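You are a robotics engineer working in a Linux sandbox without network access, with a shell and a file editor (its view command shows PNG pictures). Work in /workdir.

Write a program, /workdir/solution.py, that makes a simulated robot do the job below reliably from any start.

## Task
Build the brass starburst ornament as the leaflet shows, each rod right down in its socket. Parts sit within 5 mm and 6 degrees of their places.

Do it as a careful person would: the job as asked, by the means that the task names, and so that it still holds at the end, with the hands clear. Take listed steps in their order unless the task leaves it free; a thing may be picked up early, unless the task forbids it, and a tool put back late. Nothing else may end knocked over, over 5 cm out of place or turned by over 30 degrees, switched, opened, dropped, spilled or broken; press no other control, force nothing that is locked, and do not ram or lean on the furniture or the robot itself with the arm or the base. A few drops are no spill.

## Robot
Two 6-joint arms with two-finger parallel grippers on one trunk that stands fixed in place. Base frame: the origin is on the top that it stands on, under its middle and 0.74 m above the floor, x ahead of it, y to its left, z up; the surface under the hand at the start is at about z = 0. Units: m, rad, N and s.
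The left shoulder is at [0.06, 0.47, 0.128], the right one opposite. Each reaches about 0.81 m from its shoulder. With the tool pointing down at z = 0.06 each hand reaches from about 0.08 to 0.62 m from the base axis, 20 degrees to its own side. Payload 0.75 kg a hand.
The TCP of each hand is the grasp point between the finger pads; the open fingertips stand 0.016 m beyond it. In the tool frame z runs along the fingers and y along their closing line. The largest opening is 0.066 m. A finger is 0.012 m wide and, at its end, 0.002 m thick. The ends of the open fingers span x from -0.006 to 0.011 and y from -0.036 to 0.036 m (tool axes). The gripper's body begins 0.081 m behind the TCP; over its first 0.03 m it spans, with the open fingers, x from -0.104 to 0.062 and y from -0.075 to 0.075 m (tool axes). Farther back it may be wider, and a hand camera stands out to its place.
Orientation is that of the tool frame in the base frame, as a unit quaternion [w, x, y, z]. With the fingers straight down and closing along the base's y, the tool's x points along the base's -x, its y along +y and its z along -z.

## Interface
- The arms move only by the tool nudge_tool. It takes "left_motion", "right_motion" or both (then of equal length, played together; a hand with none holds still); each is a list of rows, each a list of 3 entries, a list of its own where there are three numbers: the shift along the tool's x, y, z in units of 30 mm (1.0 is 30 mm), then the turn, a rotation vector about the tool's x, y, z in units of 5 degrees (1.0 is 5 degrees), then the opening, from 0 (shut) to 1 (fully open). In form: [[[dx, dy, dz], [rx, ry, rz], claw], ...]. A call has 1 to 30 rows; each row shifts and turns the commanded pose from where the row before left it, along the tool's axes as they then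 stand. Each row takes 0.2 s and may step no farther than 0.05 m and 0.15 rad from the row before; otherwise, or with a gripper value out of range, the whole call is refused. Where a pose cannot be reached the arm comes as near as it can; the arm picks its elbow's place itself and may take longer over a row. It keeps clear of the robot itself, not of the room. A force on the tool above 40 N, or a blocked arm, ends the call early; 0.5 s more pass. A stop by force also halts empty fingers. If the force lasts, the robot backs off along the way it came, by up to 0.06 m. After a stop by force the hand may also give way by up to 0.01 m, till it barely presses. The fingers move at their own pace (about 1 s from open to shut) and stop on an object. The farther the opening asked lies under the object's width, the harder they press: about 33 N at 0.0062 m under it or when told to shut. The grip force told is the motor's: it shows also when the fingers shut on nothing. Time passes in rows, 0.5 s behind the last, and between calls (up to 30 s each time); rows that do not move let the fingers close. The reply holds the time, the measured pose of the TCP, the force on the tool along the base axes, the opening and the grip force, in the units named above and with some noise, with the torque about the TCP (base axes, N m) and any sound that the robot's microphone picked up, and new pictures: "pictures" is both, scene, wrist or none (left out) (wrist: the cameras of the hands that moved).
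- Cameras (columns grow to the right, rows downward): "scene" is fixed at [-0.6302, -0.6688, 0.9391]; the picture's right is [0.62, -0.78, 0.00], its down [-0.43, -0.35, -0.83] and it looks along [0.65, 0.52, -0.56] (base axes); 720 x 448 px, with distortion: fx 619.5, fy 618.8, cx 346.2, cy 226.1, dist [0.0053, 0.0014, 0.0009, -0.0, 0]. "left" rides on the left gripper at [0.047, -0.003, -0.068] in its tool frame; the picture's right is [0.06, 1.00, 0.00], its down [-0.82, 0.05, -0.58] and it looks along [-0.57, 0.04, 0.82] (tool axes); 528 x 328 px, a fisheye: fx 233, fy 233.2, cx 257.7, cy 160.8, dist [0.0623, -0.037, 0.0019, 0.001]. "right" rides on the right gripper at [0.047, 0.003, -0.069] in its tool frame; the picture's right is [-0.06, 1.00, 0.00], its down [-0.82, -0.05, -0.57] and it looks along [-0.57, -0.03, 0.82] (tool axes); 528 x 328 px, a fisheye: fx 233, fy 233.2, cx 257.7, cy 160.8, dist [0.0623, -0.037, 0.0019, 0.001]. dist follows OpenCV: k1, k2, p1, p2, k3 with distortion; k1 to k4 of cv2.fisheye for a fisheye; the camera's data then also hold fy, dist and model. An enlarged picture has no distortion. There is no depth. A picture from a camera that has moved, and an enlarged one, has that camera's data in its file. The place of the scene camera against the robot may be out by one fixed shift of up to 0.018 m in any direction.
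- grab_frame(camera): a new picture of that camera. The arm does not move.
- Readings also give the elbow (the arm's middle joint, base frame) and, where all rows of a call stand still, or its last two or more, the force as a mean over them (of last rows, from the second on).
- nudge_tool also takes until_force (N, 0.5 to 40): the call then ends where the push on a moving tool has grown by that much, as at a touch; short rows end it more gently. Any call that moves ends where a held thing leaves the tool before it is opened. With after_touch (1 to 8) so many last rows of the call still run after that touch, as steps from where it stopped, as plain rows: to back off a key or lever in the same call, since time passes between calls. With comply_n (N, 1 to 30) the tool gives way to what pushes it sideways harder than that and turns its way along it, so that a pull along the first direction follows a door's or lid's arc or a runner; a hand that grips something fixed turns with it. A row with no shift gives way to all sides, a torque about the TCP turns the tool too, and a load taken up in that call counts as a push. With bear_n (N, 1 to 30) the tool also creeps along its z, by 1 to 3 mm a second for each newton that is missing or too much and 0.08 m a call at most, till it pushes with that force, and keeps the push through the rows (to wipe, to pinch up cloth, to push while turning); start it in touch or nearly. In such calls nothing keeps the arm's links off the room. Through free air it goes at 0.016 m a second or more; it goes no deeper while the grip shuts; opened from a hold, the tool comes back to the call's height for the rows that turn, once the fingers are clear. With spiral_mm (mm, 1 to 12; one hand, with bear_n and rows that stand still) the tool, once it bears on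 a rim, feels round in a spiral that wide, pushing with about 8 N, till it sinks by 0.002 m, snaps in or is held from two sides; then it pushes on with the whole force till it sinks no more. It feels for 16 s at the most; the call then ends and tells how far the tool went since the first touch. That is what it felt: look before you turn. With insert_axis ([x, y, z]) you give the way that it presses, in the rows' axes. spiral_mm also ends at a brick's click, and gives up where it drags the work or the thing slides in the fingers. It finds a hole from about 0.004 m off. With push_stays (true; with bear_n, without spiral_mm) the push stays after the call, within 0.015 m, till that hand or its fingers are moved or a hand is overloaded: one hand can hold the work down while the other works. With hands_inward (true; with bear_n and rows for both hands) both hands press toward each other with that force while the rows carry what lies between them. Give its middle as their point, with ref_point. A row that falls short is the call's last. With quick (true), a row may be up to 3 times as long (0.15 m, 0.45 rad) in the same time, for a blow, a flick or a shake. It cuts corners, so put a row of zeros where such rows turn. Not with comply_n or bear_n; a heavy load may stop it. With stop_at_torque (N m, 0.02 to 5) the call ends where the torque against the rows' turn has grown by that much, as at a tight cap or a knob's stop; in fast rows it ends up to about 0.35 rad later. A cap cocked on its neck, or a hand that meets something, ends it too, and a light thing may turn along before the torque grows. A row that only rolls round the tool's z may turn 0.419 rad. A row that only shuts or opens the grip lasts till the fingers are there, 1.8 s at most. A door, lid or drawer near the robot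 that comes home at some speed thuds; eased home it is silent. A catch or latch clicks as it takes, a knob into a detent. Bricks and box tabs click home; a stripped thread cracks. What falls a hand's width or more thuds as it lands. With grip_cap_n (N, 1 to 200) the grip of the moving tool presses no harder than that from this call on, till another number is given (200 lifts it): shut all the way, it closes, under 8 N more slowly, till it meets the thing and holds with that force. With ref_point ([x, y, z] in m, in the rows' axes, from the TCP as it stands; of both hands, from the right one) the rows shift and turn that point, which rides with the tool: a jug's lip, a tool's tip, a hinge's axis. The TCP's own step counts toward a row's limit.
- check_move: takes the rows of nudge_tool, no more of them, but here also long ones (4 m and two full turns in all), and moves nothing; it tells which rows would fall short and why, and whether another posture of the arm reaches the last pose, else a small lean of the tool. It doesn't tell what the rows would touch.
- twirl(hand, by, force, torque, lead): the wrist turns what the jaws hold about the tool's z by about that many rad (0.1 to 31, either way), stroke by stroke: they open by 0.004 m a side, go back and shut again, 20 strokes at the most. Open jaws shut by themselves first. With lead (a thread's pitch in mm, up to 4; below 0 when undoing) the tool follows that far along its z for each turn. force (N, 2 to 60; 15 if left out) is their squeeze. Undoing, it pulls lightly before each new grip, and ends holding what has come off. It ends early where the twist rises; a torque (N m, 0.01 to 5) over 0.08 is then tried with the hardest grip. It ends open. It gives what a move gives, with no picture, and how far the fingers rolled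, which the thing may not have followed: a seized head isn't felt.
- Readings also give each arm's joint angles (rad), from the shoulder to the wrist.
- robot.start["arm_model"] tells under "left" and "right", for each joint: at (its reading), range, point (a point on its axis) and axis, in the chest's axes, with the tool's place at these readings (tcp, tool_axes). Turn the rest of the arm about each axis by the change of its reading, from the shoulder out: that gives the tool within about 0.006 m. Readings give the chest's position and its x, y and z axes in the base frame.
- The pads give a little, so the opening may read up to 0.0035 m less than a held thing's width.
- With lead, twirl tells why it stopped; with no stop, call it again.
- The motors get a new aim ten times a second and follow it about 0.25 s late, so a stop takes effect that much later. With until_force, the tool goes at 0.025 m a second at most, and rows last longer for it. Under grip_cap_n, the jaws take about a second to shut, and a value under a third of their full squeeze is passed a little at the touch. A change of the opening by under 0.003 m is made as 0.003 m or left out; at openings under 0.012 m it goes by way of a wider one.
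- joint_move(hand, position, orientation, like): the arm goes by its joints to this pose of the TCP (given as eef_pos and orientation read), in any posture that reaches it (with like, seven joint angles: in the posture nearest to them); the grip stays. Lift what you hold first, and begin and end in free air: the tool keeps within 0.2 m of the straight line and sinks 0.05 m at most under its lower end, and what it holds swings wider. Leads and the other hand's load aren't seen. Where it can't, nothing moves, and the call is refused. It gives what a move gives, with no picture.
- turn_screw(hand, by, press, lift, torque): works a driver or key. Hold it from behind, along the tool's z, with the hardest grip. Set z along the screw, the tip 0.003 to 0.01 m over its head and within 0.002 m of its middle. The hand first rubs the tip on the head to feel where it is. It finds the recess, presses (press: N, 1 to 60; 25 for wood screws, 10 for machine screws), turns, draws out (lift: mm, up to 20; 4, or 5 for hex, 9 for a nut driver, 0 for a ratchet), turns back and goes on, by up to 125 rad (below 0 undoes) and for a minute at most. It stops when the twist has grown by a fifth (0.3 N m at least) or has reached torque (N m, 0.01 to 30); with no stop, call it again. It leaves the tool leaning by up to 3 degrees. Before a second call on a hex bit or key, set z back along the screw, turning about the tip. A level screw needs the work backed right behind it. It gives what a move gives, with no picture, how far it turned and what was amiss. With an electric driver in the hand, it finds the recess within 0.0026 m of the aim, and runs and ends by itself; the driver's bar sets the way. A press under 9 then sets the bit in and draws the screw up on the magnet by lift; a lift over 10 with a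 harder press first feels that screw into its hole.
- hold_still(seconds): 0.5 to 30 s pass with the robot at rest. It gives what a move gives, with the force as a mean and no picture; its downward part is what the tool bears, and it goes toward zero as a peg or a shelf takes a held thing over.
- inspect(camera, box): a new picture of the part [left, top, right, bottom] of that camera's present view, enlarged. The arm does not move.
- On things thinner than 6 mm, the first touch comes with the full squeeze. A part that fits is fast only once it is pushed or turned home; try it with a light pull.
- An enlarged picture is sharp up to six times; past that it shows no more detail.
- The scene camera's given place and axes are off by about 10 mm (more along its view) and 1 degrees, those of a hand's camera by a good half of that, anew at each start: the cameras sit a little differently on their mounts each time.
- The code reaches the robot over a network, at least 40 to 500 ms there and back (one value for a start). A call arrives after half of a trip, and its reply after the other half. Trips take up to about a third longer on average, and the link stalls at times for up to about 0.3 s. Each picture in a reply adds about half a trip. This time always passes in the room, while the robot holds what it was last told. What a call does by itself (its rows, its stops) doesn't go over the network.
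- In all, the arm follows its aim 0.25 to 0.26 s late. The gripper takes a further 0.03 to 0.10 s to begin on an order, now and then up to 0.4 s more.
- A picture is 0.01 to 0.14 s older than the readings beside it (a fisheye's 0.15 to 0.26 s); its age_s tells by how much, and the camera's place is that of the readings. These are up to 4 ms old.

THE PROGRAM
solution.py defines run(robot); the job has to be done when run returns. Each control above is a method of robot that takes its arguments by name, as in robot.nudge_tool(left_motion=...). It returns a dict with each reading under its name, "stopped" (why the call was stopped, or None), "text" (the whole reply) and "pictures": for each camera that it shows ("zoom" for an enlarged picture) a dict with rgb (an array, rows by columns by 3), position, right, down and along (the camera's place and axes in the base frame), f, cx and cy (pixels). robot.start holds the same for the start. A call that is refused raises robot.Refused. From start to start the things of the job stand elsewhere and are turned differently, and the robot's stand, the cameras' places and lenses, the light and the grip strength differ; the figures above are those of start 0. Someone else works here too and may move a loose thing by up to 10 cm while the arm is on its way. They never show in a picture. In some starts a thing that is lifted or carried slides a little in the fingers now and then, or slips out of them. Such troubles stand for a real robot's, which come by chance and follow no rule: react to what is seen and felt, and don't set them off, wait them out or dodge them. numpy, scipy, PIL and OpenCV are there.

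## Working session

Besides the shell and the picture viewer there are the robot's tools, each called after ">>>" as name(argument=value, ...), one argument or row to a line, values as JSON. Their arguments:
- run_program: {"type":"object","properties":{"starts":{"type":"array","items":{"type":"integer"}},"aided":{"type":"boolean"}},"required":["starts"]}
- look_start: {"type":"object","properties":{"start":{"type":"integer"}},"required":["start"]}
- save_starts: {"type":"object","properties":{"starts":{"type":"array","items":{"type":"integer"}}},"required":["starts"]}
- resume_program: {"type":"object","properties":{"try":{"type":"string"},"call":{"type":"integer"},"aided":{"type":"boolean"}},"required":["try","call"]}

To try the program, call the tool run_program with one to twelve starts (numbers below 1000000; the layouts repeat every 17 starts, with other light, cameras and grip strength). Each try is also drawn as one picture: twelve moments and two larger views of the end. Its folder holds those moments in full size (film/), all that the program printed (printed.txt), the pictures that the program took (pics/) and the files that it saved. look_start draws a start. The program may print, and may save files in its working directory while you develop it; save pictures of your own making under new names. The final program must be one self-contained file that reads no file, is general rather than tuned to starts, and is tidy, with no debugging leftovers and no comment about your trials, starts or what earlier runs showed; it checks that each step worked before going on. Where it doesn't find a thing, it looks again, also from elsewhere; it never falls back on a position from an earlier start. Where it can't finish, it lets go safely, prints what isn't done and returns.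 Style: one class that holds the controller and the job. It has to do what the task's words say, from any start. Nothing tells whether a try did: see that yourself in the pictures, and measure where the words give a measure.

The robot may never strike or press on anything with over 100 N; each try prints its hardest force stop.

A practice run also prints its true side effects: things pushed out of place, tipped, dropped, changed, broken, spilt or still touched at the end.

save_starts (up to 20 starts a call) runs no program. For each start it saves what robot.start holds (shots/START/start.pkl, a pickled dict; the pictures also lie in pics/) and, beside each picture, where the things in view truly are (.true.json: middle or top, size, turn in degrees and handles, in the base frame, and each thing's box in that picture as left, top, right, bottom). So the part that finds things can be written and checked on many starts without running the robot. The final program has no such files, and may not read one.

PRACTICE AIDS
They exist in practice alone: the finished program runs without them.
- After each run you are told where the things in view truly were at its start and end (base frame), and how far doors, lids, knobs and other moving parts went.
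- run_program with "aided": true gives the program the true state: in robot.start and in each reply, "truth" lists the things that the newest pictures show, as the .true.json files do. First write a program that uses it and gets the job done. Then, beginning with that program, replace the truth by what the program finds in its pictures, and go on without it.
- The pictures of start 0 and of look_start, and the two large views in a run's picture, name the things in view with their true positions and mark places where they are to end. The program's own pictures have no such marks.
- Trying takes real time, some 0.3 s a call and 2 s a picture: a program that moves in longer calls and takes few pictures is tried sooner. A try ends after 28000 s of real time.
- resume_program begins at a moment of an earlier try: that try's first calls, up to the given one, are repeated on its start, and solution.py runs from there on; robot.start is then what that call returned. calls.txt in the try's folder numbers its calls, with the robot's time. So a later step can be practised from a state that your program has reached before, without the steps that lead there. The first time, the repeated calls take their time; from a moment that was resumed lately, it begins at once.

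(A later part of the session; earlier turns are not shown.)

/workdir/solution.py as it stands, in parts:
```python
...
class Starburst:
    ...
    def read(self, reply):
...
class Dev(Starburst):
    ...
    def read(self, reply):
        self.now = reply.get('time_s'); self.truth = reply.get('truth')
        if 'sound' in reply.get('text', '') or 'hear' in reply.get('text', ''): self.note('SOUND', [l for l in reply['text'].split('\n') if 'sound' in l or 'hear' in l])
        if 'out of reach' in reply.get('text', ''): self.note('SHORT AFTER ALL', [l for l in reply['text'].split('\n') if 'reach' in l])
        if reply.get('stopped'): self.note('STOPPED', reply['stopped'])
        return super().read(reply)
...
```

```bash
sed -n 900,1330p /tmp/clean.py
```

```text
        gap[..., :len(spheres)] += 0.03 * (low & (spheres[:, 2] > -0.06))
        for place, half in self.boxes.values():
            gap = np.minimum(gap, box_gaps(centres, radii, place, half))
        gap = np.minimum(gap, gaps(centres, radii, obstacles)).min(-1)
        for posture in self.barred[hand]:
            gap = np.minimum(gap, 0.1 * np.linalg.norm(q - posture, axis=-1) - 0.02)
        return gap

    def take_turn(self, hand):
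        """Clears the way for this hand by parking the other."""
        if hand != self.working:
            self.travel(self.working, self.home(self.working))
            self.working = hand

    def load(self, hand):
        spheres = hand_spheres(max(self.width[hand], self.claw[hand]))
        return np.vstack([spheres, rod_spheres(*self.held[hand])]) if self.held[hand] else spheres

    def travel(self, hand, T):
        """Goes to a tool pose by the shortest way found that keeps clear of everything known."""
        start, (goal, spare) = self.q[hand], self.joints(hand, T)
        if spare < -0.004:
            raise RuntimeError("a pose is out of reach")
        spheres, obstacles = self.load(hand), self.obstacles(hand)
        weights = np.array([0.5, 0.5, 0.4, 0.2, 0.3, 0.12])
        ends = self.clearance(hand, np.array([start, goal]), spheres, obstacles)

        def leg(a, b, step):
            n = int(np.ceil(np.linalg.norm((b - a) * weights) / step + 1e-6))
            return a + np.outer(np.arange(1, n + 1) / n, b - a)

        def route(corners, step):
            return np.vstack([leg(a, b, step) for a, b in zip(corners, corners[1:])])

        def rate(corners):
            path = route(corners, 0.004)
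            wanted = np.minimum(*[np.minimum(end - 0.002 + 0.25 * np.linalg.norm((path - q) * weights, axis=1), 0.03)
                                  for q, end in zip((start, goal), ends)])
            gap = self.clearance(hand, path, spheres, obstacles)
            short = np.maximum(wanted - gap, 0) + 0.02 * (gap < min(ends.min() - 0.003, 0.001))
            return 30 * short.max() + 1.2 * short.sum() + 0.004 * len(path), short.max(), corners

        def lifted(height):
            lifts = [shifted(P, self.random.uniform(0, height) * unit(
                UP * self.random.uniform() - P[:3, 2] * self.random.uniform() + 0.3 * self.random.normal(size=3)))
                for P in (self.tool(hand), T)]
            vias, room = self.joints(hand, np.array(lifts))
            return [start, *vias[room > 0], goal]

        def bent(corners):
            i = self.random.integers(1, len(corners))
            via = corners[i] + self.random.choice([0, 0.5]) * (corners[i - 1] - corners[i])
            via = via + self.random.normal(size=6) * self.random.uniform(0, 0.1) / weights
            via = np.clip(via, JOINT_LOW, JOINT_HIGH)
            return corners[:i] + [via] + corners[i + (i < len(corners) - 1 and self.random.uniform() < 0.6):]

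        best = rate([start, goal])
        for attempt in range(600 if best[1] else 0):
            corners = bent(best[2]) if attempt > 100 and attempt % 4 else lifted(0.12 + 0.001 * min(attempt, 130))
            best = min(best, rate(corners), key=lambda b: b[0])
            if attempt >= 25 and best[1] <= 0.00001 * attempt:
                break
        if best[1] > 0.02:
            raise RuntimeError("found no clear way")
        self.follow(hand, route(best[2], 0.025), rest=1)
        if spare > 0.015 and ends[1] > 0.028:
            with suppress(self.robot.Refused):
                self.anchor(hand, self.command[hand])

    @staticmethod
    def home(hand):
        return pose(frame([-0.2, 0, -1], [-1, 0, 0]), [0.27, 0.32 * SIDE[hand], 0.31])

    # Seeing

    def glance(self, camera, blur=0.8):
        picture = self.robot.grab_frame(camera=camera)["pictures"][camera]
        return view_of(picture, blur), self.camera(camera) if camera in SIDE else self.place_of(picture)

    def zoom(self, hand, points, margin):
        """An enlarged picture that holds these points (base frame), as far as the hand's camera sees them."""
        lens = self.lens[hand]
        px = np.clip(project(lens, apply(inv(self.camera(hand)), points)), 0, lens["size"])
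        half = min(max(np.ptp(px, axis=0).max() / 2 + margin, 38), lens["size"][1] / 2)
        middle = np.clip((px.min(0) + px.max(0)) / 2, half, lens["size"] - half)
        box = [float(v) for v in np.r_[middle - half, middle + half]]
        return view_of(self.robot.inspect(camera=hand, box=box)["pictures"]["zoom"])

    def unhidden(self, hand, T, E):
        """The outline points (of a thing at T in the camera) that the hand's fingers leave in sight."""
        mount = self.mount[hand]
        return E[~behind_fingers(mount[:3, 3], apply(mount @ T, E[:, :3]), self.width[hand])]

    def calibrate_camera(self, hand):
        """Finds where the camera truly sits from how it sees the fingertips, at several openings and backgrounds."""
        given, sights, fits = inv(self.mount[hand]), [], []
        guesses = [shifted(given, UP * d) for d in np.arange(-0.03, 0.031, 0.003)]
        for width, inward in ((0.06, 0.05), (0.035, 0.1), (0.025, 0.03), (0.05, 0)):
            self.travel(hand, shifted(self.home(hand), [0, -inward * SIDE[hand], 0]))
            self.set_claw(hand, width)
            E = finger_outline(self.width[hand])
            view = self.zoom(hand, apply(self.tool(hand), E[:, :3]), 15)
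            sights.append((view, E))
            fits += [fit(view, lambda T: E, T, given, doubt(0.4, 0.008), (5, 4, 3, 2, 2, 1.5, 1.5))[0]
                     for T in hunt(view, lambda T: E, guesses, 110, 6)]

        def agreement(T):
            return np.mean([support(view, T, E) for view, E in sights])

        best, prior, information = max(fits, key=agreement), given, doubt(0.4, 0.008)
        for view, E in sights:
            prior, information = fit(view, lambda T: E, best, prior, information, (1.5, 1.5))
        if agreement(prior) < 0.5:
            raise RuntimeError(f"could not see the {hand} fingertips")
        self.mount[hand] = inv(prior)

    def stand_edges(self, hand, filled):
        """The stand's outline for a pose in this hand's camera, less what rods and fingers hide."""
        def outline(T):
            others = [rod_solid(seated(i), KINDS[i], 0.0008) for i in filled]
            if self.held[hand]:
                grip, kind = self.held[hand]
                others.append(rod_solid(inv(self.mount[hand] @ T) @ grip, kind, 0.0008))
            return self.unhidden(hand, T, stand_outline(inv(T)[:3, 3], filled, others))
        return outline

    def zoom_on_hub(self, hand, S, margin=6):
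        points = apply(S, np.vstack([AXES * (MOUTH + 0.005), -BALL_R * UP]))
        return self.zoom(hand, points, margin)

    def match_stand(self, hand, view, guesses, reach, information):
        """The best fit of the stand near these guesses (base frame): its support, pose in the camera, information."""
        outline = self.stand_edges(hand, self.filled)

        def crown(T):
            E = outline(T)
            return E[(E[:, 10] >= 0) & (np.linalg.norm(E[:, :3], axis=1) > 0.036)]

        guesses = [inv(self.camera(hand)) @ S for S in guesses]
        results = []
        for T in hunt(view, crown, guesses, reach, 3) if reach else guesses:
            start = T
            if reach:
                T, _ = fit(view, crown, T, start, information, (4, 3))
            T, H = fit(view, outline, T, start, information, (5, 4, 3, 2.5, 2, 1.5, 1.5, 1.5))
            results.append((support(view, T, outline(T), 70), T, H))
            if results[-1][0] > 0.68:
                break
        return max(results, key=lambda r: r[0])

    def see_stand(self, hand, margin=6, reach=110):
        """Measures the stand from where the hand is; None where it is not about where it was."""
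        S = self.stand()
        view = self.zoom_on_hub(hand, S, margin)
        score, T, H = self.match_stand(hand, view, [S], 0, doubt(1, 0.003) if reach else doubt(0.6, 0.002))
        if score < 0.62 and reach:
            eye = self.camera(hand)[:3, 3]
            guesses = [shifted(S @ pose(spin(2, a)), k * (S[:3, 3] - eye))
                       for k in (-0.05, 0, 0.05) for a in (-0.07, 0, 0.07)]
            wider = self.match_stand(hand, view, guesses, reach, doubt(3, 0.012))
            score, T, H = max((score, T, H), wider, key=lambda r: r[0])
        if score < (0.5 if reach else 0.42):
            return None
        self.learn(hand, T, H)
        return self.camera(hand) @ T

    def lookouts(self, hand, target, distance, tilts, aside=0.0):
        """Reachable, clear tool poses that point at the target (or aside of it) from this far, handiest first."""
        poses = []
        for tilt in np.radians(tilts):
            for azimuth in np.arange(12 if tilt else 1) * np.pi / 6:
                d = spin(2, azimuth) @ spin(1, tilt) @ UP
                poses += [pose(frame(-d, [-1, 0.01, 0]) @ spin(2, roll), target + d * distance)
                          for roll in np.arange(8) * np.pi / 4]
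        poses = np.array(poses) @ pose(p=[aside, 0, 0])
        q, spare = self.joints(hand, poses)
        gap = self.clearance(hand, q, self.load(hand), self.obstacles(hand))
        good = (spare > 0.004) & (gap > 0.025)
        cost = np.linalg.norm((q - self.q[hand]) * [1, 1, 1, 0.5, 0.5, 0.3], axis=1) - 10 * np.minimum(gap, 0.06)
        return poses[good][np.argsort(cost[good])]

    def look_anew(self, hand, poses, eyes):
        """Goes to the handiest of these poses that is far from the viewpoints had so far, and adds its own."""
        if not len(poses):
            raise RuntimeError("found no place to look from")
        places = (poses @ self.mount[hand])[:, :3, 3]
        novelty = np.min([np.linalg.norm(places - eye, axis=1) for eye in eyes], 0) if eyes else np.ones(1)
        self.travel(hand, poses[np.argmax(novelty > 0.8 * novelty.max())])
        eyes.append(self.camera(hand)[:3, 3])

    def stand_candidates(self, near):
        """Places where the cameras see a brass-coloured lump at the hub's height, those near a known place first."""
        xs, ys = np.arange(-0.05, 0.6, 0.004), np.arange(-0.4, 0.4, 0.004)
        total = 0
        for camera in ("scene", *SIDE):
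            colours, valid = top_view(*self.glance(camera), xs, ys, BALL_Z + 0.015)
            yellow = colours[..., 1] - colours[..., 2]
            yellow = np.where(valid, np.clip(yellow - np.median(yellow[valid]) - 0.12, 0, 0.4), 0).astype(np.float32)
            total = total + cv2.GaussianBlur(yellow, (0, 0), 5) - cv2.GaussianBlur(yellow, (0, 0), 14)
        places = [np.array([xs[i], ys[j], BALL_Z]) for i, j in peaks(np.float32(total), 21, 3)]
        return sorted(places, key=lambda place: self.stand_known and np.linalg.norm(place - near) > 0.14)

    def find_stand(self, hand):
        """Searches the table for the stand and measures it afresh."""
        turns, before = self.state[26] + np.radians(np.arange(-27, 28, 6)), self.stand()[:3, 3]
        for tilts in ((0, 15, 30), (30, 45)):
            for place in self.stand_candidates(before):
                self.state[24:26] = place[:2]
                self.take_turn(hand)
                for T in self.lookouts(hand, place, 0.25 if self.filled else 0.2, tilts)[:1]:
                    self.travel(hand, T)
                    view = self.zoom_on_hub(hand, pose(p=place), 30)
                    eye = self.camera(hand)[:3, 3]
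                    guesses = [pose(spin(2, a), place + k * (place - eye)) for k in (-0.04, 0.04) for a in turns]
                    score, T, H = self.match_stand(hand, view, guesses, 170, doubt(4, 0.015))
                    if score > 0.55:
                        S = self.camera(hand) @ T
                        self.state[24:] = S[0, 3], S[1, 3], np.arctan2(S[1, 0], S[0, 0])
                        self.doubt_stand()
                        self.learn(hand, T, H)
                        self.stand_known, self.stand_moved = True, False
                        return
        self.state[24:26] = before[:2]
        raise RuntimeError("could not find the stand")

    def calibrate_arm(self, hand):
        """Looks at the stand from several unlike postures, so that the arm's errors show."""
        visited = []
        for tilts in ((15, 30), (40,), (40,), (25, 40)):
            poses = self.lookouts(hand, self.stand()[:3, 3], 0.18, tilts)
            poses = poses[poses[:, 0, 3] - HAND * poses[:, 0, 2] < self.state[24] + 0.12]
            if len(poses):
                q = self.joints(hand, poses)[0]
                novelty = [np.linalg.norm((q - v) * [2, 2, 1, 1, 1, 0.4], axis=1) for v in visited]
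                self.travel(hand, poses[np.argmax(np.min(novelty, 0)) if visited else 0])
                if self.see_stand(hand, 10 if visited else 25) is None:
                    self.find_stand(hand)
                visited.append(self.q[hand])

    def open_view(self, hand, blur):
        """A whole picture of the hand's camera with the edges of the open fingers and of the lens's rim taken out."""
        view, camera = self.glance(hand, blur)
        tips = project(view, apply(inv(self.mount[hand]), [finger_corners(s, self.width[hand])[1] for s in (1, -1)]))
        x, y = np.meshgrid(*map(np.arange, view["size"]))
        below = y - tips[:, 1].min() + 8
        free = (below < 0) | (abs(x - tips[:, 0].mean()) < 0.35 * np.ptp(tips[:, 0]) + 0.2 * below)
        free &= np.hypot(x - view["cx"], y - view["cy"]) < 0.93 * view["cx"]
        view["gx"][~free] = view["gy"][~free] = 0
        return view, camera

    def find_leaflet(self, hand):
        """Looks for the leaflet ahead of this hand, so that the arms can keep clear of it."""
        self.claw[hand], views = FULL_OPENING, []
        for pitch, heading, x, y in ((0.35, 0.15, 0.29, 0.28), (0.75, 0.35, 0.3, 0.24)):
            R = spin(2, heading * SIDE[hand]) @ spin(1, np.pi - pitch)
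            self.travel(hand, pose(R, [x, y * SIDE[hand], 0.345]))
            views.append(self.open_view(hand, 2.0))
        xs, ys = np.arange(0.25, 0.65, 0.005), SIDE[hand] * np.arange(0.1, 0.6, 0.005)
        best = 0, None
        for yaw in np.radians(np.arange(-126, -53, 2)):
            T = pose(spin(2, yaw) @ spin(0, LEAFLET_LEAN))
            score = sum(sweep(view, camera, moved_edges(T, leaflet_outline()), xs, ys) for view, camera in views)
            i, j = np.unravel_index(score.argmax(), score.shape)
            best = max(best, (score[i, j], shifted(T, [xs[i], ys[j], 0])), key=lambda b: b[0])
        if best[0] > 0.2:
            self.boxes["leaflet"] = (best[1] @ pose(p=[0, LEAFLET_SIZE[1] / 2, -0.1]),
                                     np.r_[LEAFLET_SIZE / 2, 0.1] + 0.01)

    # Finding rods

    def rod_edges(self, hand, shown, others=()):
        """A rod's outline for a pose in this hand's camera, less what the fingers and other solids hide."""
        base = inv(self.camera(hand))

        def outline(T):
            solids = [moved_solids(inv(T) @ base, np.vstack(others))] if len(others) else []
            return self.unhidden(hand, T, rod_outline(inv(T)[:3, 3], shown, solids))
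        return outline

    @staticmethod
    def fit_rod(view, outline, guess, information, reach=0):
        """Fits a rod near a guess (pose in the camera): the fit's support and the pose."""
        starts = [guess]
        if reach:
            leans = np.radians([-2.8, -1.4, 0, 1.4, 2.8])
            starts += hunt(view, outline, [shifted(guess, k * guess[:3, 3]) @ pose(turn([a, b, 0]))
                                           for k in (-0.05, 0, 0.05) for a in leans for b in leans], reach, 6)
        fits = [fit(view, outline, T, T, information, (4, 3, 2.5, 2, 1.5, 1.5))[0] for T in starts]
        return max(((support(view, T, outline(T), 40), T) for T in fits), key=lambda f: f[0])

    @staticmethod
    def head_kind(view, T, shown):
        """Tells a rod's kind from its head's colours against the block round its foot (T: its pose in the camera)."""
        centre = apply(T, UP * 0.005)
        disc = np.vstack([ring(centre, 24) * r for r in np.linspace(0.3, 1, 5) * 0.0058])
        head, block = [sample(view["log"], project(view, X)[None])[0]
                       for X in (centre + disc, apply(T, UP * shown + ring(UP, 48) * 0.015))]
        yellow = np.median(head[:, 1] - head[:, 2]) - (np.median(block[:, 1]) - np.median(block[:, 2]))
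        dark = np.percentile(head[:, 1], 15) - np.median(block[:, 1])
        return "gold" if yellow > 0.1 else "black" if dark < -0.3 else "white"

    def spot_standing(self, hand, middle):
        """The rods that the hand's camera sees standing round a place."""
        view = self.zoom(hand, middle + CORNERS * [0.08, 0.13, 0.04], 8)
        camera, offsets, found = self.camera(hand), np.arange(-0.17, 0.17, 0.0015), []
        for kind, length in LENGTH.items():
            T, shown = standing(kind, *middle[:2]), length + ROD_FOOT - BLOCK_TOP
            outline = self.rod_edges(hand, shown)
            E = moved_edges(T, rod_outline(apply(inv(T), camera[:3, 3]), shown)[::4])
            for i, j in peaks(sweep(view, camera, E, offsets, offsets) - 0.1, 15, 14):
                guess = inv(camera) @ shifted(T, [offsets[i], offsets[j], 0])
                share, seen = self.fit_rod(view, outline, guess, doubt(0.8, 0.002))
                if share > 0.66 and self.head_kind(view, seen, shown) == kind:
                    place = standing(kind, *apply(camera @ seen, UP * 0.01)[:2])
                    found.append(Rod(kind=kind, pose=place, shown=shown, rest=hand, share=share))
        return found

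    def survey(self, hand):
        """Lists the rods in the block on this hand's side, from one steep look and a slanting one at either end."""
        self.take_turn(hand)
        self.claw[hand] = FULL_OPENING
        self.travel(hand, self.home(hand))
        middle, found, eyes = np.array([0.29, 0.33 * SIDE[hand], 0.085]), [], [self.camera(hand)[:3, 3]]
        for outward in (0, 0.04, -0.04):
            place = middle + [0, outward * SIDE[hand], 0]
            if outward:
                poses = self.lookouts(hand, place, 0.22, (20, 35))
                self.look_anew(hand, poses[abs(poses[:, 1, 1]) > 0.6], eyes)
            found += self.spot_standing(hand, place)
            rods = []
            for rod in sorted(found, key=lambda rod: -rod.share):
                sights = sum(np.linalg.norm((rod.pose - other.pose)[:3, 3]) < 0.01 for other in found)
                new = all(np.linalg.norm((rod.pose - other.pose)[:2, 3]) > 0.03 for other in rods)
                if new and (rod.share > 0.8 or sights > 1 or not outward):
                    rods.append(rod)
            self.stock = [rod for rod in self.stock if rod.rest != hand] + rods
            middle[:2] = np.mean([middle[:2]] + [rod.pose[:2, 3] for rod in rods], 0)
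        self.sites[hand] += [rod.pose[:2, 3] for rod in rods]
        if self.sites[hand]:
            centre, size, angle = cv2.minAreaRect(np.float32(self.sites[hand]) * 1000)
            self.boxes[hand] = (pose(spin(2, np.radians(angle)), np.r_[centre, 0] / 1000),
                                np.r_[np.array(size) / 2000 + 0.025, BLOCK_TOP])

    def known_solids(self, pad):
        """The brass parts of the stand and all rods that are accounted for, as cylinders."""
        S = self.stand()
        brass = np.vstack([STAND_SOLID[:-1], cylinder(-0.018 * UP, UP, 0.036, BALL_R),
                           cylinder(BASE_TOP * UP, UP, 0.004, 0.016)])
        brass[:, 6:] += pad
        rods = [(rod.pose, rod.kind) for rod in self.stock] + [(S @ seated(i), KINDS[i]) for i in self.filled]
        return np.vstack([moved_solids(S, brass)] + [rod_solid(*rod, pad) for rod in rods])

    def scan(self, kind, place, distance, tilts, eyes):
        """Looks at a place with a hand that can get there, for a stray rod. Gives a list of that sight, or of none."""
        for hand in sorted(SIDE, key=lambda h: -place[1] * SIDE[h] - 0.1 * (h == self.working)):
            self.claw[hand] = FULL_OPENING
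            poses = self.lookouts(hand, place, distance, tilts, 0.17 * distance)
            if len(poses) and place[1] * SIDE[hand] > -0.15:
                self.take_turn(hand)
                self.look_anew(hand, poses, eyes)
                view, camera = self.zoom(hand, place + CORNERS * [0.12, 0.12, 0], 0), self.camera(hand)
                leaflet = [box for name, box in self.boxes.items() if name == "leaflet"]
                solids = [self.known_solids(0.001), moved_solids(self.stand(), STAND_SOLID[-1:])]
                return [Sight(view=view, camera=camera, outline=self.rod_edges(hand, LENGTH[kind], solids),
                              streaks=streaks(view, camera, place, self.known_solids(0.005), leaflet))]
        return []

    def examine(self, kind, sight, place):
        """Looks at a streak from close by and from several sides: how much it is like a rod, and the rod's pose."""
        sights, eyes, (score, T) = [sight], [sight.camera[:3, 3]], (0, None)
        for tilts in ((15, 30), (15, 30), (30, 45), (0, 15, 30), (30, 45)):
            new = self.scan(kind, place, 0.21, tilts, eyes)
            if not new:
                break
            sights += new
            score, T = triangulate(sights, LENGTH[kind], [T] if score else [])
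            if score > 0.45:
                place = np.maximum(apply(T, UP * LENGTH[kind] * 0.4), [-1, -1, 0])
            if len(sights) > 2 and not 0.06 * len(sights) + 0.1 < score < 0.7:
                break
        return score, T

    def search(self, kind, centre, radius, tilts):
        """Looks for a fallen rod on the table and in the ornament, outward from a place, and adds it to the stock."""
        places = [np.array([x, y, 0]) for x in np.arange(0, 0.6, 0.13) for y in np.arange(-0.52, 0.5, 0.13)]
        places += [centre * [1, 1, 0]] + [self.stand()[:3, 3] + height * UP for height in (-0.04, 0.01, 0.06)]
        examined, eyes, (score, T) = [], [], (0, None)
        for place in sorted(places, key=lambda place: np.linalg.norm((place - centre)[:2]) + place[2]):
            if score > 0.65 or np.linalg.norm((place - centre)[:2]) > radius:
                continue
            for sight in self.scan(kind, place, 0.26, tilts, eyes if place[2] else []):
                for _, middle, _ in sight.streaks:
                    if score <= 0.65 and all(np.linalg.norm(middle - other) > 0.04 for other in examined):
                        examined.append(middle)
                        score, T = max((score, T), self.examine(kind, sight, middle), key=lambda f: f[0])
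        if score > 0.5:
            ends = apply(T, np.outer([0, LENGTH[kind]], UP))
            if ends[:, 2].min() < 0.015 and np.ptp(ends[:, 2]) < 0.03:
                T = lying(kind, ends.mean(0), np.arctan2(T[1, 2], T[0, 2]))
            else:
                T = pose(frame(T[:3, 2], -UP + 0.001), T[:3, 3] + UP * max(SHAFT_R - ends[:, 2].min(), 0))
            self.stock.append(Rod(kind=kind, pose=T, shown=LENGTH[kind], rest="table"))

    def see_socket(self, hand, view, S, socket, least=0.6):
        """How far the rod in a socket stands proud, by this picture; None where it shows no rod there."""
        kind, axis, stand = KINDS[socket], AXES[socket], inv(self.camera(hand)) @ S
        others = [moved_solids(stand, rod_solid(seated(i), KINDS[i], 0.002)) for i in self.filled - {socket}]
        whole = self.rod_edges(hand, LENGTH[kind] + SEAT - MOUTH)

        def outline(T):
            E = whole(T)
            return E[~ray_hits(3 * apply(T, E[:, :3]), np.zeros(3), np.vstack(others)).any(1)] if others else E

        def worth(T):
            E = outline(T)
            return min(support(view, T, E[E[:, 2] <= HEAD_LENGTH], 50), support(view, T, E, 70))

        pivot = pose(p=axis * (SEAT + MOUTH) / 2)
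        guesses = [stand @ pivot @ pose(turn(lean)) @ inv(pivot) @ shifted(seated(socket), axis * lift)
                   for lean in np.r_[[[0, 0, 0]], 0.035 * ring(axis, 8)] for lift in (0, 0.007, 0.014, 0.02)]
        starts = hunt(view, outline, guesses, 0.003 * view["f"] / guesses[0][2, 3], 4)
        T = max((self.fit_rod(view, outline, T, doubt(1.2, 0.003))[1] for T in starts), key=worth)
        seen = inv(stand) @ T
        lift = np.linalg.norm(seen[:3, 3]) - SEAT - LENGTH[kind]
        askew = np.linalg.norm(np.cross([unit(seen[:3, 3]), seen[:3, 2]], axis), axis=1).max()
        return lift if worth(T) > least and askew < 0.08 and abs(lift - 0.009) < 0.016 else None

    def review(self):
        """Looks at the ornament from several sides to learn which sockets hold a rod, and which rods stand proud."""
        hand, lifts, eyes = self.working, [[] for _ in KINDS], []
        self.claw[hand] = FULL_OPENING
```

```bash
sed -n 1330,1750p /tmp/clean.py
```

```text
        self.claw[hand] = FULL_OPENING
        for look in range(5):
            if look >= 2 and all(len(seen) >= 2 for i, seen in enumerate(lifts) if seen or i in self.filled):
                break
            self.look_anew(hand, self.lookouts(hand, self.stand()[:3, 3] + 0.07 * UP, 0.2, (15, 30, 45), 0.04), eyes)
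            S = self.see_stand(hand)
            if S is not None:
                view = self.zoom(hand, [apply(S @ seated(i), -0.025 * UP) for i in range(len(KINDS))] + [S[:3, 3]], 6)
                for socket, seen in enumerate(lifts):
                    seen += [lift for lift in [self.see_socket(hand, view, S, socket)] if lift is not None]
        if self.filled and not any(lifts):
            self.stand_moved = True
            raise RuntimeError("the ornament is not where it was")
        present = {i for i, seen in enumerate(lifts) if len(seen) + (i in self.filled) >= 2}
        self.filled = {i for i in present if min(lifts[i]) < 0.005}
        self.stock = [rod for rod in self.stock if rod.rest != "socket"]
        for i in present - self.filled:
            T = self.stand() @ seated(i) @ pose(p=-np.median(lifts[i]) * UP)
            self.stock.append(Rod(kind=KINDS[i], pose=T, shown=LENGTH[KINDS[i]] + SEAT - MOUTH, rest="socket"))
        self.reviewed = True

    def empty(self, kind):
        return [i for i, other in enumerate(KINDS) if other == kind and i not in self.filled]

    def lacking(self, kind):
        return max(len(self.empty(kind)) - sum(rod.kind == kind for rod in self.stock), 0)

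    def restock(self, kind):
        """Looks for rods that are not accounted for: in the ornament, in the blocks and on the table."""
        before = self.lacking(kind)
        if not self.reviewed:
            self.review()
        if self.lacking(kind) and self.fallen is not None:
            self.search(kind, self.fallen, 0.3, (0, 15, 30))
        for hand in sorted(SIDE, key=lambda h: h != self.working):
            if self.lacking(kind):
                self.survey(hand)
        if self.lacking(kind):
            self.search(kind, self.stand()[:3, 3], 1, self.random.choice([15, 25, 35, 45], 2))
        self.unfound = self.lacking(kind)
        if self.unfound >= before:
            self.vain_searches += 1
            raise RuntimeError(f"a {kind}-tipped rod is nowhere to be seen")

    # Choosing a way

    def grasp(self, hand, rod, grip, like=None):
        """The best way to take a rod with this grip, with the wrist about like this: its cost, and the tool's pose."""
        flat, opening = is_flat(rod), opening_for(rod, grip)
        grasps, cost = rod.pose @ ROLLS @ inv(grip), np.zeros(len(ROLLS))
        if flat:
            # The fingertips stop at the surface under the rod, and have to reach past its axis.
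            station = station_of(grip)
            floor = apply(rod.pose, UP * station)[2] - np.interp(station, (HEAD_LENGTH, rod.shown), (HEAD_R, SHAFT_R))
            tips = np.vstack([finger_corners(side, opening)[1:4] for side in (1, -1)])
            lowest = (grasps[:, 2, :3] @ tips.T).min(1) + grasps[:, 2, 3]
            back = np.maximum(floor - 0.0003 - lowest, 0) / np.maximum(-grasps[:, 2, 2], 0.01)
            grasps = shifted(grasps, -back[:, None] * grasps[:, :3, 2])
            cost = 3 * steep(8 * (back - 0.0036)) + 1000 * back
        lifted = shifted(grasps, lift_of(rod, rod.pose))
        q, spare = self.joints(hand, np.array([grasps, grasps @ pose(p=-0.045 * UP), lifted]))
        gap = self.clearance(hand, q, hand_spheres(opening), self.obstacles(hand, rod, False), flat).min(0)
        cost += steep(0.01 - spare.min(0)) + 1000 * (spare.min(0) < 0) + steep(0.014 - gap)
        if like is not None:
            cost += 0.2 * np.linalg.norm((q[0] - like) * [0, 0, 0, 1, 1, 0.5], axis=1)
        best = np.argmin(cost)
        return cost[best], grasps[best]

    def approach(self, hand, socket, grip, filled, rod=None):
        """The best way to bring a rod to a socket with this grip: its cost, and the tool's pose over the socket."""
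        S = self.stand()
        obstacles = np.vstack([self.obstacles(hand, rod, False)]
                              + [rod_capsules(S @ seated(i), KINDS[i]) for i in filled - self.filled])
        solids = np.vstack([STAND_SOLID[-1:]] + [rod_solid(seated(i), KINDS[i], 0.002) for i in filled])
        mouth = np.outer(MOUTH + np.linspace(-0.005, 0.015, 5), AXES[socket])
        down = S @ seated(socket) @ ROLLS @ inv(grip)
        hover = shifted(down, S[:3, :3] @ AXES[socket] * (MOUTH + HOVER - SEAT))
        q, spare = self.joints(hand, np.array([down, hover]))
        gap = self.clearance(hand, q, hand_spheres(NEAR_OPENING), obstacles).min(0)
        eyes = apply(inv(S), (hover @ self.mount[hand])[:, :3, 3])
        hidden = np.array([ray_hits(mouth, eye, solids).any(1).mean() for eye in eyes])
        cost = steep(0.016 - spare.min(0)) + steep(0.016 - gap) + 2 * hidden + 0.05 * (q[1][:, [3, 5]] ** 2).sum(1)
        best = np.argmin(cost)
        return cost[best], hover[best]

    def way(self, rod, socket, filled):
        """The best way to bring a rod to a socket: its cost, the hand, the grip and the pose over the socket."""
        flat, ways = is_flat(rod), []
        for hand in hands_for(rod):
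            for slant in LYING_SLANTS if flat else SLANTS[rod.kind]:
                grip = grip_of(slant, TIP_GRIP_POINT if flat else GRIP_POINT)
                cost, hover = self.approach(hand, socket, grip, filled, rod)
                cost += self.grasp(hand, rod, grip)[0] + min((slant / 18) ** 2, 2.5 + abs(slant) / 30)
                ways.append((cost, hand, grip, hover))
        return min(ways, key=lambda way: way[0])

    def choose(self, kind):
        """Pairs a ring's rods with its empty sockets. Gives the pair to do next: stray rods and hard sockets first."""
        sockets = self.empty(kind)
        rods = sorted((rod for rod in self.stock if rod.kind == kind), key=lambda rod: -rod.share)[:len(sockets)]
        ways = [[self.way(rod, i, self.filled | set(sockets) - {i}) for i in sockets] for rod in rods]
        costs = np.array([[way[0] for way in row] for row in ways])
        i, j = max(zip(*linear_sum_assignment(costs)),
                   key=lambda p: (rods[p[0]].rest not in SIDE, ways[p[0]][p[1]][1] == self.working, costs[p]))
        return rods[i], sockets[j]

    # Taking a rod

    def pick(self, hand, rod, grip, like=None):
        """Takes a rod and lifts it. Twice on the way down it looks and centres the fingers before going deeper."""
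        flat, stray, opening = is_flat(rod), rod.rest == "table", opening_for(rod, grip)
        cost, grasp = self.grasp(hand, rod, grip, like)
        self.take_turn(hand)
        if cost < HOPELESS:
            self.claw[hand] = opening
            self.travel(hand, grasp @ pose(p=-0.045 * UP))
        self.stock = [other for other in self.stock if other is not rod]
        self.fallen, self.reviewed = apply(rod.pose, UP * 0.05) if stray else None, False
        if cost >= HOPELESS:
            raise RuntimeError("there is no room to take the rod")
        seen, grip = rod.pose, inv(grasp) @ rod.pose
        try:
            for stop, back, margin, reach, least in ((0.045, 0.012, 42, 170, 0.5),
                                                     (0.012, 0.004 * flat, 28, 20, 0.3 if stray else 0.5)):
                view = self.zoom(hand, apply(seen, np.outer([0, rod.shown], UP)), margin)
                outline, camera = self.rod_edges(hand, rod.shown), self.camera(hand)
                score, T = self.fit_rod(view, outline, inv(camera) @ seen, doubt(1.2, 0.004), reach)
                seen = camera @ T
                if score < least or abs(seen[2, 3] - rod.pose[2, 3]) > (0.02 if stray else 0.012):
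                    raise RuntimeError("the rod is not where it was")
                grasp = pose(frame(seen[:3, 2], rod.pose[:3, 0]), seen[:3, 3]) @ inv(grip)
                aside = self.settle(hand, grasp @ pose(p=-stop * UP), GRIP_POINT, 0.002, tries=4)
                if aside > 0.005 or self.presses(hand):
                    raise RuntimeError("the fingers would not come to rest over the rod")
                self.glide(hand, grasp @ pose(p=-back * UP))
            trim = self.trim[hand]
            self.settle(hand, grasp @ pose(p=-back * UP), GRIP_POINT, 0.0007, tries=4 if flat else 8)
            if self.presses(hand):
                self.trim[hand] = trim
                self.glide(hand, self.tool(hand))
            elif flat:
                self.glide(hand, grasp @ pose(p=0.0007 * UP), 0.002)
            self.set_claw(hand, 0.0)
            if not -0.004 < self.width[hand] - girth(grip) < 0.0025:
                if stray:
                    self.barred[hand].append(self.q[hand])
                raise RuntimeError("the fingers missed the rod")
        except RuntimeError:
            self.claw[hand] = opening
            self.glide(hand, grasp @ pose(p=-0.045 * UP), 0.004)
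            raise
        self.held[hand], self.fallen = (swung(inv(self.tool(hand)) @ seen, 0), rod.kind), None
        self.glide(hand, shifted(self.tool(hand), lift_of(rod, seen)), 0.005)

    def move_to_open(self, rod):
        """Takes a rod that lies awkwardly by whatever part the fingers can get at, and lays it where there is room."""
        grips = [grip_of(slant, TIP_GRIP_POINT, station) for slant in ODD_SLANTS
                 for station in (HEAD_LENGTH / 2, *np.arange(0.034, rod.shown - 0.012, 0.012)[:20 * (abs(slant) > 60)])]
        holds = [(hand, grip) for hand in hands_for(rod) for grip in grips
                 if gaps(BODY[:, :3], BODY[:, 3], rod_capsules(grip, rod.kind)).min() > 0.008]
        hand, grip = min(holds, key=lambda hold: self.grasp(hold[0], rod, hold[1])[0])
        self.pick(hand, rod, grip)
        self.lay_down(hand)

    def see_held(self, hand, swing):
        """Measures how the rod lies in the fingers, having swung by up to so many degrees. Tells if that worked."""
        (before, kind), mount = self.held[hand], self.mount[hand]
        length, limits = LENGTH[kind], swung(before, np.radians([-swing - 7, 0, swing + 7]))
        view = self.zoom(hand, apply(self.tool(hand), [apply(T, UP * s) for T in limits for s in (0, length)]), 22)
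        whole, fits = self.rod_edges(hand, length), [(-1, before)]

        def upper(T, share=0.6):
            E = whole(T)
            return E[E[:, 2] <= max(share * length, HEAD_LENGTH)]

        for start in swung(before, np.radians(np.arange(-swing, swing + 1, 10))):
            _, rough = self.fit_rod(view, upper, inv(mount) @ start, doubt(2, 0.002), 60 if swing else 0)
            for clearness, grip in likely_tips(view, mount, mount @ rough, kind):
                T, _ = fit(view, whole, inv(mount) @ grip, inv(mount) @ grip, doubt(1, 0.0015), (3, 2, 1.5, 1.5, 1.5))
                # The farther the tip is from where it was, the plainer the picture has to show it.
                moved = np.linalg.norm(apply(inv(before) @ mount @ T, UP * length)[:2])
                needed = np.interp(moved, (0.0015, 0.003, 0.008, 0.02), (0.7, 0.9, 0.9, 1.1))
                shown = support(view, T, upper(T, 0), 25) + 0.4 * min(clearness / 3, 1)
                fits.append((shown - needed, swung(mount @ T, 0)))
        score, grip = max(fits, key=lambda f: f[0])
        if score > 0:
            self.held[hand] = grip, kind
        return score > 0

    def confirm_held(self, hand):
        """Checks that the rod has not slid since it was measured, and takes in its sideways lean."""
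        (grip, kind), mount = self.held[hand], self.mount[hand]
        view = self.zoom(hand, apply(self.tool(hand) @ grip, np.outer([0, LENGTH[kind]], UP)), 22)
        whole = self.rod_edges(hand, LENGTH[kind])

        def outline(T):
            E = whole(T)
            return E[E[:, 2] < LENGTH[kind] - 0.004]

        T = inv(mount) @ grip
        lean = np.r_[T[:3, 0], 0, 0, 0]
        information = np.linalg.inv(np.linalg.inv(doubt(0.03, 0.0001)) + np.outer(lean, lean) * 0.02 ** 2)
        T, _ = fit(view, outline, T, T, information, (4, 3, 2, 1.5, 1.5))
        E = outline(T)
        swings = [slant_of(other) - slant_of(grip) for _, other in likely_tips(view, mount, mount @ T, kind)]
        if support(view, T, E[E[:, 2] <= HEAD_LENGTH]) < 0.3 or min(np.abs(swings), default=1) > np.radians(0.4):
            return False
        self.held[hand] = swung(mount @ T, 0), kind
        return True

    def lay_down(self, hand):
        """Lays the held rod on a free part of the table: its far end touches first, then trails until all is down."""
        grip, kind = self.held[hand]
        slant = slant_of(grip)
        level = np.clip(slant, *np.radians((-118, -58) if slant < 0.1 else (66, 118)))
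        flat = swung(grip, level - slant, station_of(grip))
        height = LENGTH[kind] * np.sin(min(abs(level - slant) + 0.2, np.pi / 2)) + 0.02
        rods = np.array([lying(kind, np.array([x, y * SIDE[hand]]), heading) for x in np.arange(0.12, 0.5, 0.04)
                         for y in np.arange(-0.12, 0.25, 0.04) for heading in np.arange(12) * np.pi / 6])
        ends = shifted(rods @ pose(spin(2, np.pi * (level > 0))) @ inv(flat), 0.005 * UP)
        run = 1.4 * height * rods[:, :3, 2] * [1, 1, 0] * np.sign(np.cos(slant))
        ramp = np.array([shifted(ends, k * (run + height * UP)) for k in (1, 0.5, 0)] + [shifted(ends, run)])
        q, spare = self.joints(hand, ramp)
        spheres = np.vstack([hand_spheres(NEAR_OPENING), rod_spheres(flat, kind)])
        gap = self.clearance(hand, q, spheres, self.obstacles(hand), True).min(0)
        room = gaps(rods[:, :3, 3], 0, self.obstacles(hand, arms=False))
        cost = steep(0.02 - spare[:3].min(0)) + steep(0.02 - gap) - 10 * np.minimum(room, 0.12)
        best = min(np.argsort(cost)[:120:4], key=lambda i: cost[i] + min(self.way(
            Rod(kind=kind, pose=rods[i], shown=LENGTH[kind], rest="table"), self.target, self.filled)[0], TOO_TIGHT))
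        self.travel(hand, ramp[0, best])
        self.glide(hand, ends[best], 0.005)
        self.set_claw(hand, NEAR_OPENING)
        self.held[hand], self.fallen = None, apply(rods[best], UP * 0.05)
        self.glide(hand, shifted(self.tool(hand), 0.06 * UP))

    # Setting a rod

    def gate(self, hand, hover, axis):
        """A roomy pose near the hover pose that shows the whole hub, and the rod's tip clear of it."""
        S, (grip, kind), n = self.stand(), self.held[hand], 3000
        spread = self.random.uniform(0, 1, (n, 1))
        poses = np.tile(hover, (n, 1, 1))
        poses[:, :3, :3] = turn(0.45 * spread * self.random.normal(size=(n, 3))) @ hover[:3, :3]
        poses[:, :3, 3] += 0.02 * (axis + UP) + (0.03 + 0.04 * spread) * self.random.normal(size=(n, 3))
        q, spare = self.joints(hand, poses)
        gap = self.clearance(hand, q, self.load(hand), self.obstacles(hand))
        cameras = poses @ self.mount[hand]
        hub = np.einsum("nij,ni->nj", cameras[:, :3, :3], S[:3, 3] - cameras[:, :3, 3])
        px = project(self.lens[hand], hub)
        sight = unit(apply(inv(self.mount[hand]) @ grip, UP * LENGTH[kind]))
        cost = (np.linalg.norm((q - self.joints(hand, hover)[0]) * [2, 2, 2, 1, 1, 0.5], axis=1)
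                + 1000 * np.maximum(0.004 - spare, 0) + 150 * np.maximum(0.03 - gap, 0)
                + 0.05 * np.maximum(abs(px - [self.lens[hand]["cx"], 75]) - [130, 35], 0).sum(1)
                + 50 * np.maximum(0.05 - np.linalg.norm(np.cross(hub, sight), axis=1), 0))
        best = np.argmin(cost)
        return poses[best]

    def feed(self, hand, hole, lead):
        """Brings the held rod's tip into a hole (origin in its mouth, z outward) and down to its floor, or out again.

        The first stroke is aimed aside by lead. Gives whether the rod is down, and how far that stroke went astray.
        """
        (grip, kind), trim, depth = self.held[hand], self.trim[hand], MOUTH - SEAT
        axis, tip = hole[:3, 2], apply(grip, UP * LENGTH[kind])
        flush = pose(frame(-axis, (self.tool(hand) @ grip)[:3, 0]), hole[:3, 3] + axis * LENGTH[kind]) @ inv(grip)
        down, strays = False, []

        def tip_place():
            return apply(inv(hole) @ self.tool(hand), tip)

        def lower(goals, step, enough, aside, lead=0):
            for goal in goals:
                self.glide(hand, shifted(flush, axis * goal + lead), step)
                x, y, z = tip_place()
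                strays.append(hole[:3, :2] @ [x, y])
                if np.hypot(x, y) > aside:
                    return False
                if z < enough:
                    return True
            return z < enough + 0.0018

        try:
            self.settle(hand, shifted(flush, axis * 0.007), tip, 0.0015, grip[:3, 2])
            off = self.settle(hand, shifted(flush, axis * 0.0035), tip, 0.0006, grip[:3, 2], 14)
            if off < 0.0013 and lower((-0.004, -0.006, -0.008, -0.01), 0.002, -0.0045, 0.0025, lead):
                lower((-depth / 2, 0.004 - depth), 0.003, -depth, 0.004)
                down = lower(-depth - np.array([0.002, 0.0035, 0.005]), 0.003, 0.0012 - depth, 0.004)
        finally:
            if not down:
                self.trim[hand] = trim
                self.glide(hand, shifted(self.tool(hand), axis * max(HOVER - tip_place()[2], 0.003)), 0.004)
        return down, strays[0] if strays else np.zeros(3)

    def insert(self, hand):
        """Sets the held rod in its socket and lets go. Tells whether it got that far."""
        kind, misses, lead = self.held[hand][1], 0, np.zeros(3)
        for _ in range(7):
            ways = {i: self.approach(hand, i, self.held[hand][0], self.filled) for i in self.empty(kind)}
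            socket = self.target = min(ways, key=lambda i: ways[i][0] + 20 * (i != self.target))
            if ways[socket][0] > TOO_TIGHT:
                return False
            self.travel(hand, self.gate(hand, ways[socket][1], self.stand()[:3, :3] @ AXES[socket]))
            if self.see_stand(hand) is None and self.see_stand(hand, 25) is None:
                self.stand_moved = True
                raise RuntimeError("the stand is not where it was")
            if not (self.see_held(hand, 0) or self.see_held(hand, 30)):
                continue
            cost, hover = self.approach(hand, socket, self.held[hand][0], self.filled)
            if cost > TOO_TIGHT:
                continue
            self.travel(hand, hover)
            S = self.see_stand(hand, reach=0)
            if S is None or not self.confirm_held(hand):
                continue
            hole = S @ pose(frame(AXES[socket]), AXES[socket] * MOUTH)
            down, stray = self.feed(hand, hole @ pose(p=0.0013 * (misses > 2) * ring(UP, 4)[misses % 4]), lead)
            if down:
                self.release(hand, S, socket)
                return True
            misses, lead = misses + 1, np.clip(lead - 0.6 * stray, -0.002, 0.002)
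        return False

    def release(self, hand, S, socket):
        """Lets go of a rod in its socket, draws back and looks whether it has stayed down."""
        self.set_claw(hand, NEAR_OPENING)
        self.held[hand] = None
        self.filled.add(socket)
        self.glide(hand, shifted(self.tool(hand), S[:3, :3] @ AXES[socket] * 0.032))
        view = self.zoom(hand, apply(S, [seated(socket)[:3, 3], AXES[socket] * MOUTH]), 28)
        lift = self.see_socket(hand, view, S, socket, 0.35)
        if lift is None or lift > 0.007:
            self.review()

    # The job

    def prepare(self):
        """Parks the arms, calibrates their cameras and joints, and finds the stand, the leaflet and the rods."""
        if self.stand_known:
            self.travel(self.working, self.home(self.working))
        self.forget()
        for hand in SIDE:
            self.anchor(hand, self.home(hand))
        for hand in SIDE:
            self.calibrate_camera(hand)
        self.find_stand("left")
        for hand in SIDE:
            self.take_turn(hand)
            self.calibrate_arm(hand)
            if "leaflet" not in self.boxes:
                self.find_leaflet(hand)
            self.survey(hand)
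        self.prepared = True

    def step(self):
        """Does whatever is due next. Tells whether anything was."""
        hand = self.working
        kind = next((kind for kind in LENGTH if self.empty(kind)), None)
        if self.vain_searches == SEARCHES:
            return False
        if not self.prepared:
            self.prepare()
        elif self.has_lost(hand):
            self.held[hand], self.fallen = None, apply(self.tool(hand) @ self.held[hand][0], UP * 0.05)
        elif self.stand_moved:
            try:
                self.find_stand(OTHER[hand])
                if self.filled:
                    self.review()
            finally:
                self.take_turn(hand)
        elif self.held[hand]:
            if self.width[hand] < 0.01 or self.held[hand][1] != kind or not self.insert(hand):
                self.lay_down(hand)
                raise RuntimeError("the rod would not go in as it was held")
        elif kind and self.lacking(kind) > min(self.unfound, len(self.empty(kind)) - 1):
            self.restock(kind)
        elif kind:
            rod, self.target = self.choose(kind)
            cost, hand, grip, hover = self.way(rod, self.target, self.filled)
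            if rod.rest == "table" and cost > AWKWARD:
                self.move_to_open(rod)
                raise RuntimeError("a fallen rod had to be moved into the open first")
            self.pick(hand, rod, grip, self.joints(hand, hover)[0])
            self.see_held(hand, 0)
        elif not self.reviewed:
            self.review()
        else:
            return False
        return True

    def persist(self, task, tries):
        """Repeats a task until it has nothing left to do, or has failed so many times."""
        for _ in range(tries):
            try:
                while task():
                    pass
                return
            except (RuntimeError, ValueError, self.robot.Refused) as trouble:
                print("Setback:", trouble)
                self.read(self.robot.hold_still(seconds=0.5))

    def withdraw(self):
        """Lays down whatever is still held, and parks the working hand."""
        hand = self.working
        if self.held[hand] and not self.has_lost(hand):
            self.lay_down(hand)
        self.held[hand], self.claw[hand] = None, FULL_OPENING
        self.travel(hand, self.home(hand))

    def build(self):
        self.persist(self.step, SETBACKS)
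        self.persist(self.withdraw, 4)
        missing = [f"{len(self.empty(kind))} {kind}-tipped" for kind in LENGTH if self.empty(kind)]
        print(f"Not done: {', '.join(missing)} rod(s) not set." if missing else "Done: all 13 rods are set.")


def run(robot):
    Starburst(robot).build()
```

```bash
cd /workdir/dev; python3 final.py ../solution.py; cp ../solution.py clean_035.py; grep -nE "note|open\(|pickle|truth|imwrite|save" ../solution.py; python3 -c "import ast;ast.parse(open('/workdir/solution.py').read());print('ok')"; md5sum ../solution.py
```

```text
unused const _
1748 lines; over 120: []
1484:    def move_to_open(self, rod):
1710:                self.move_to_open(rod)
ok
765dfc160dc6331958ea3ab00218420b  ../solution.py
```

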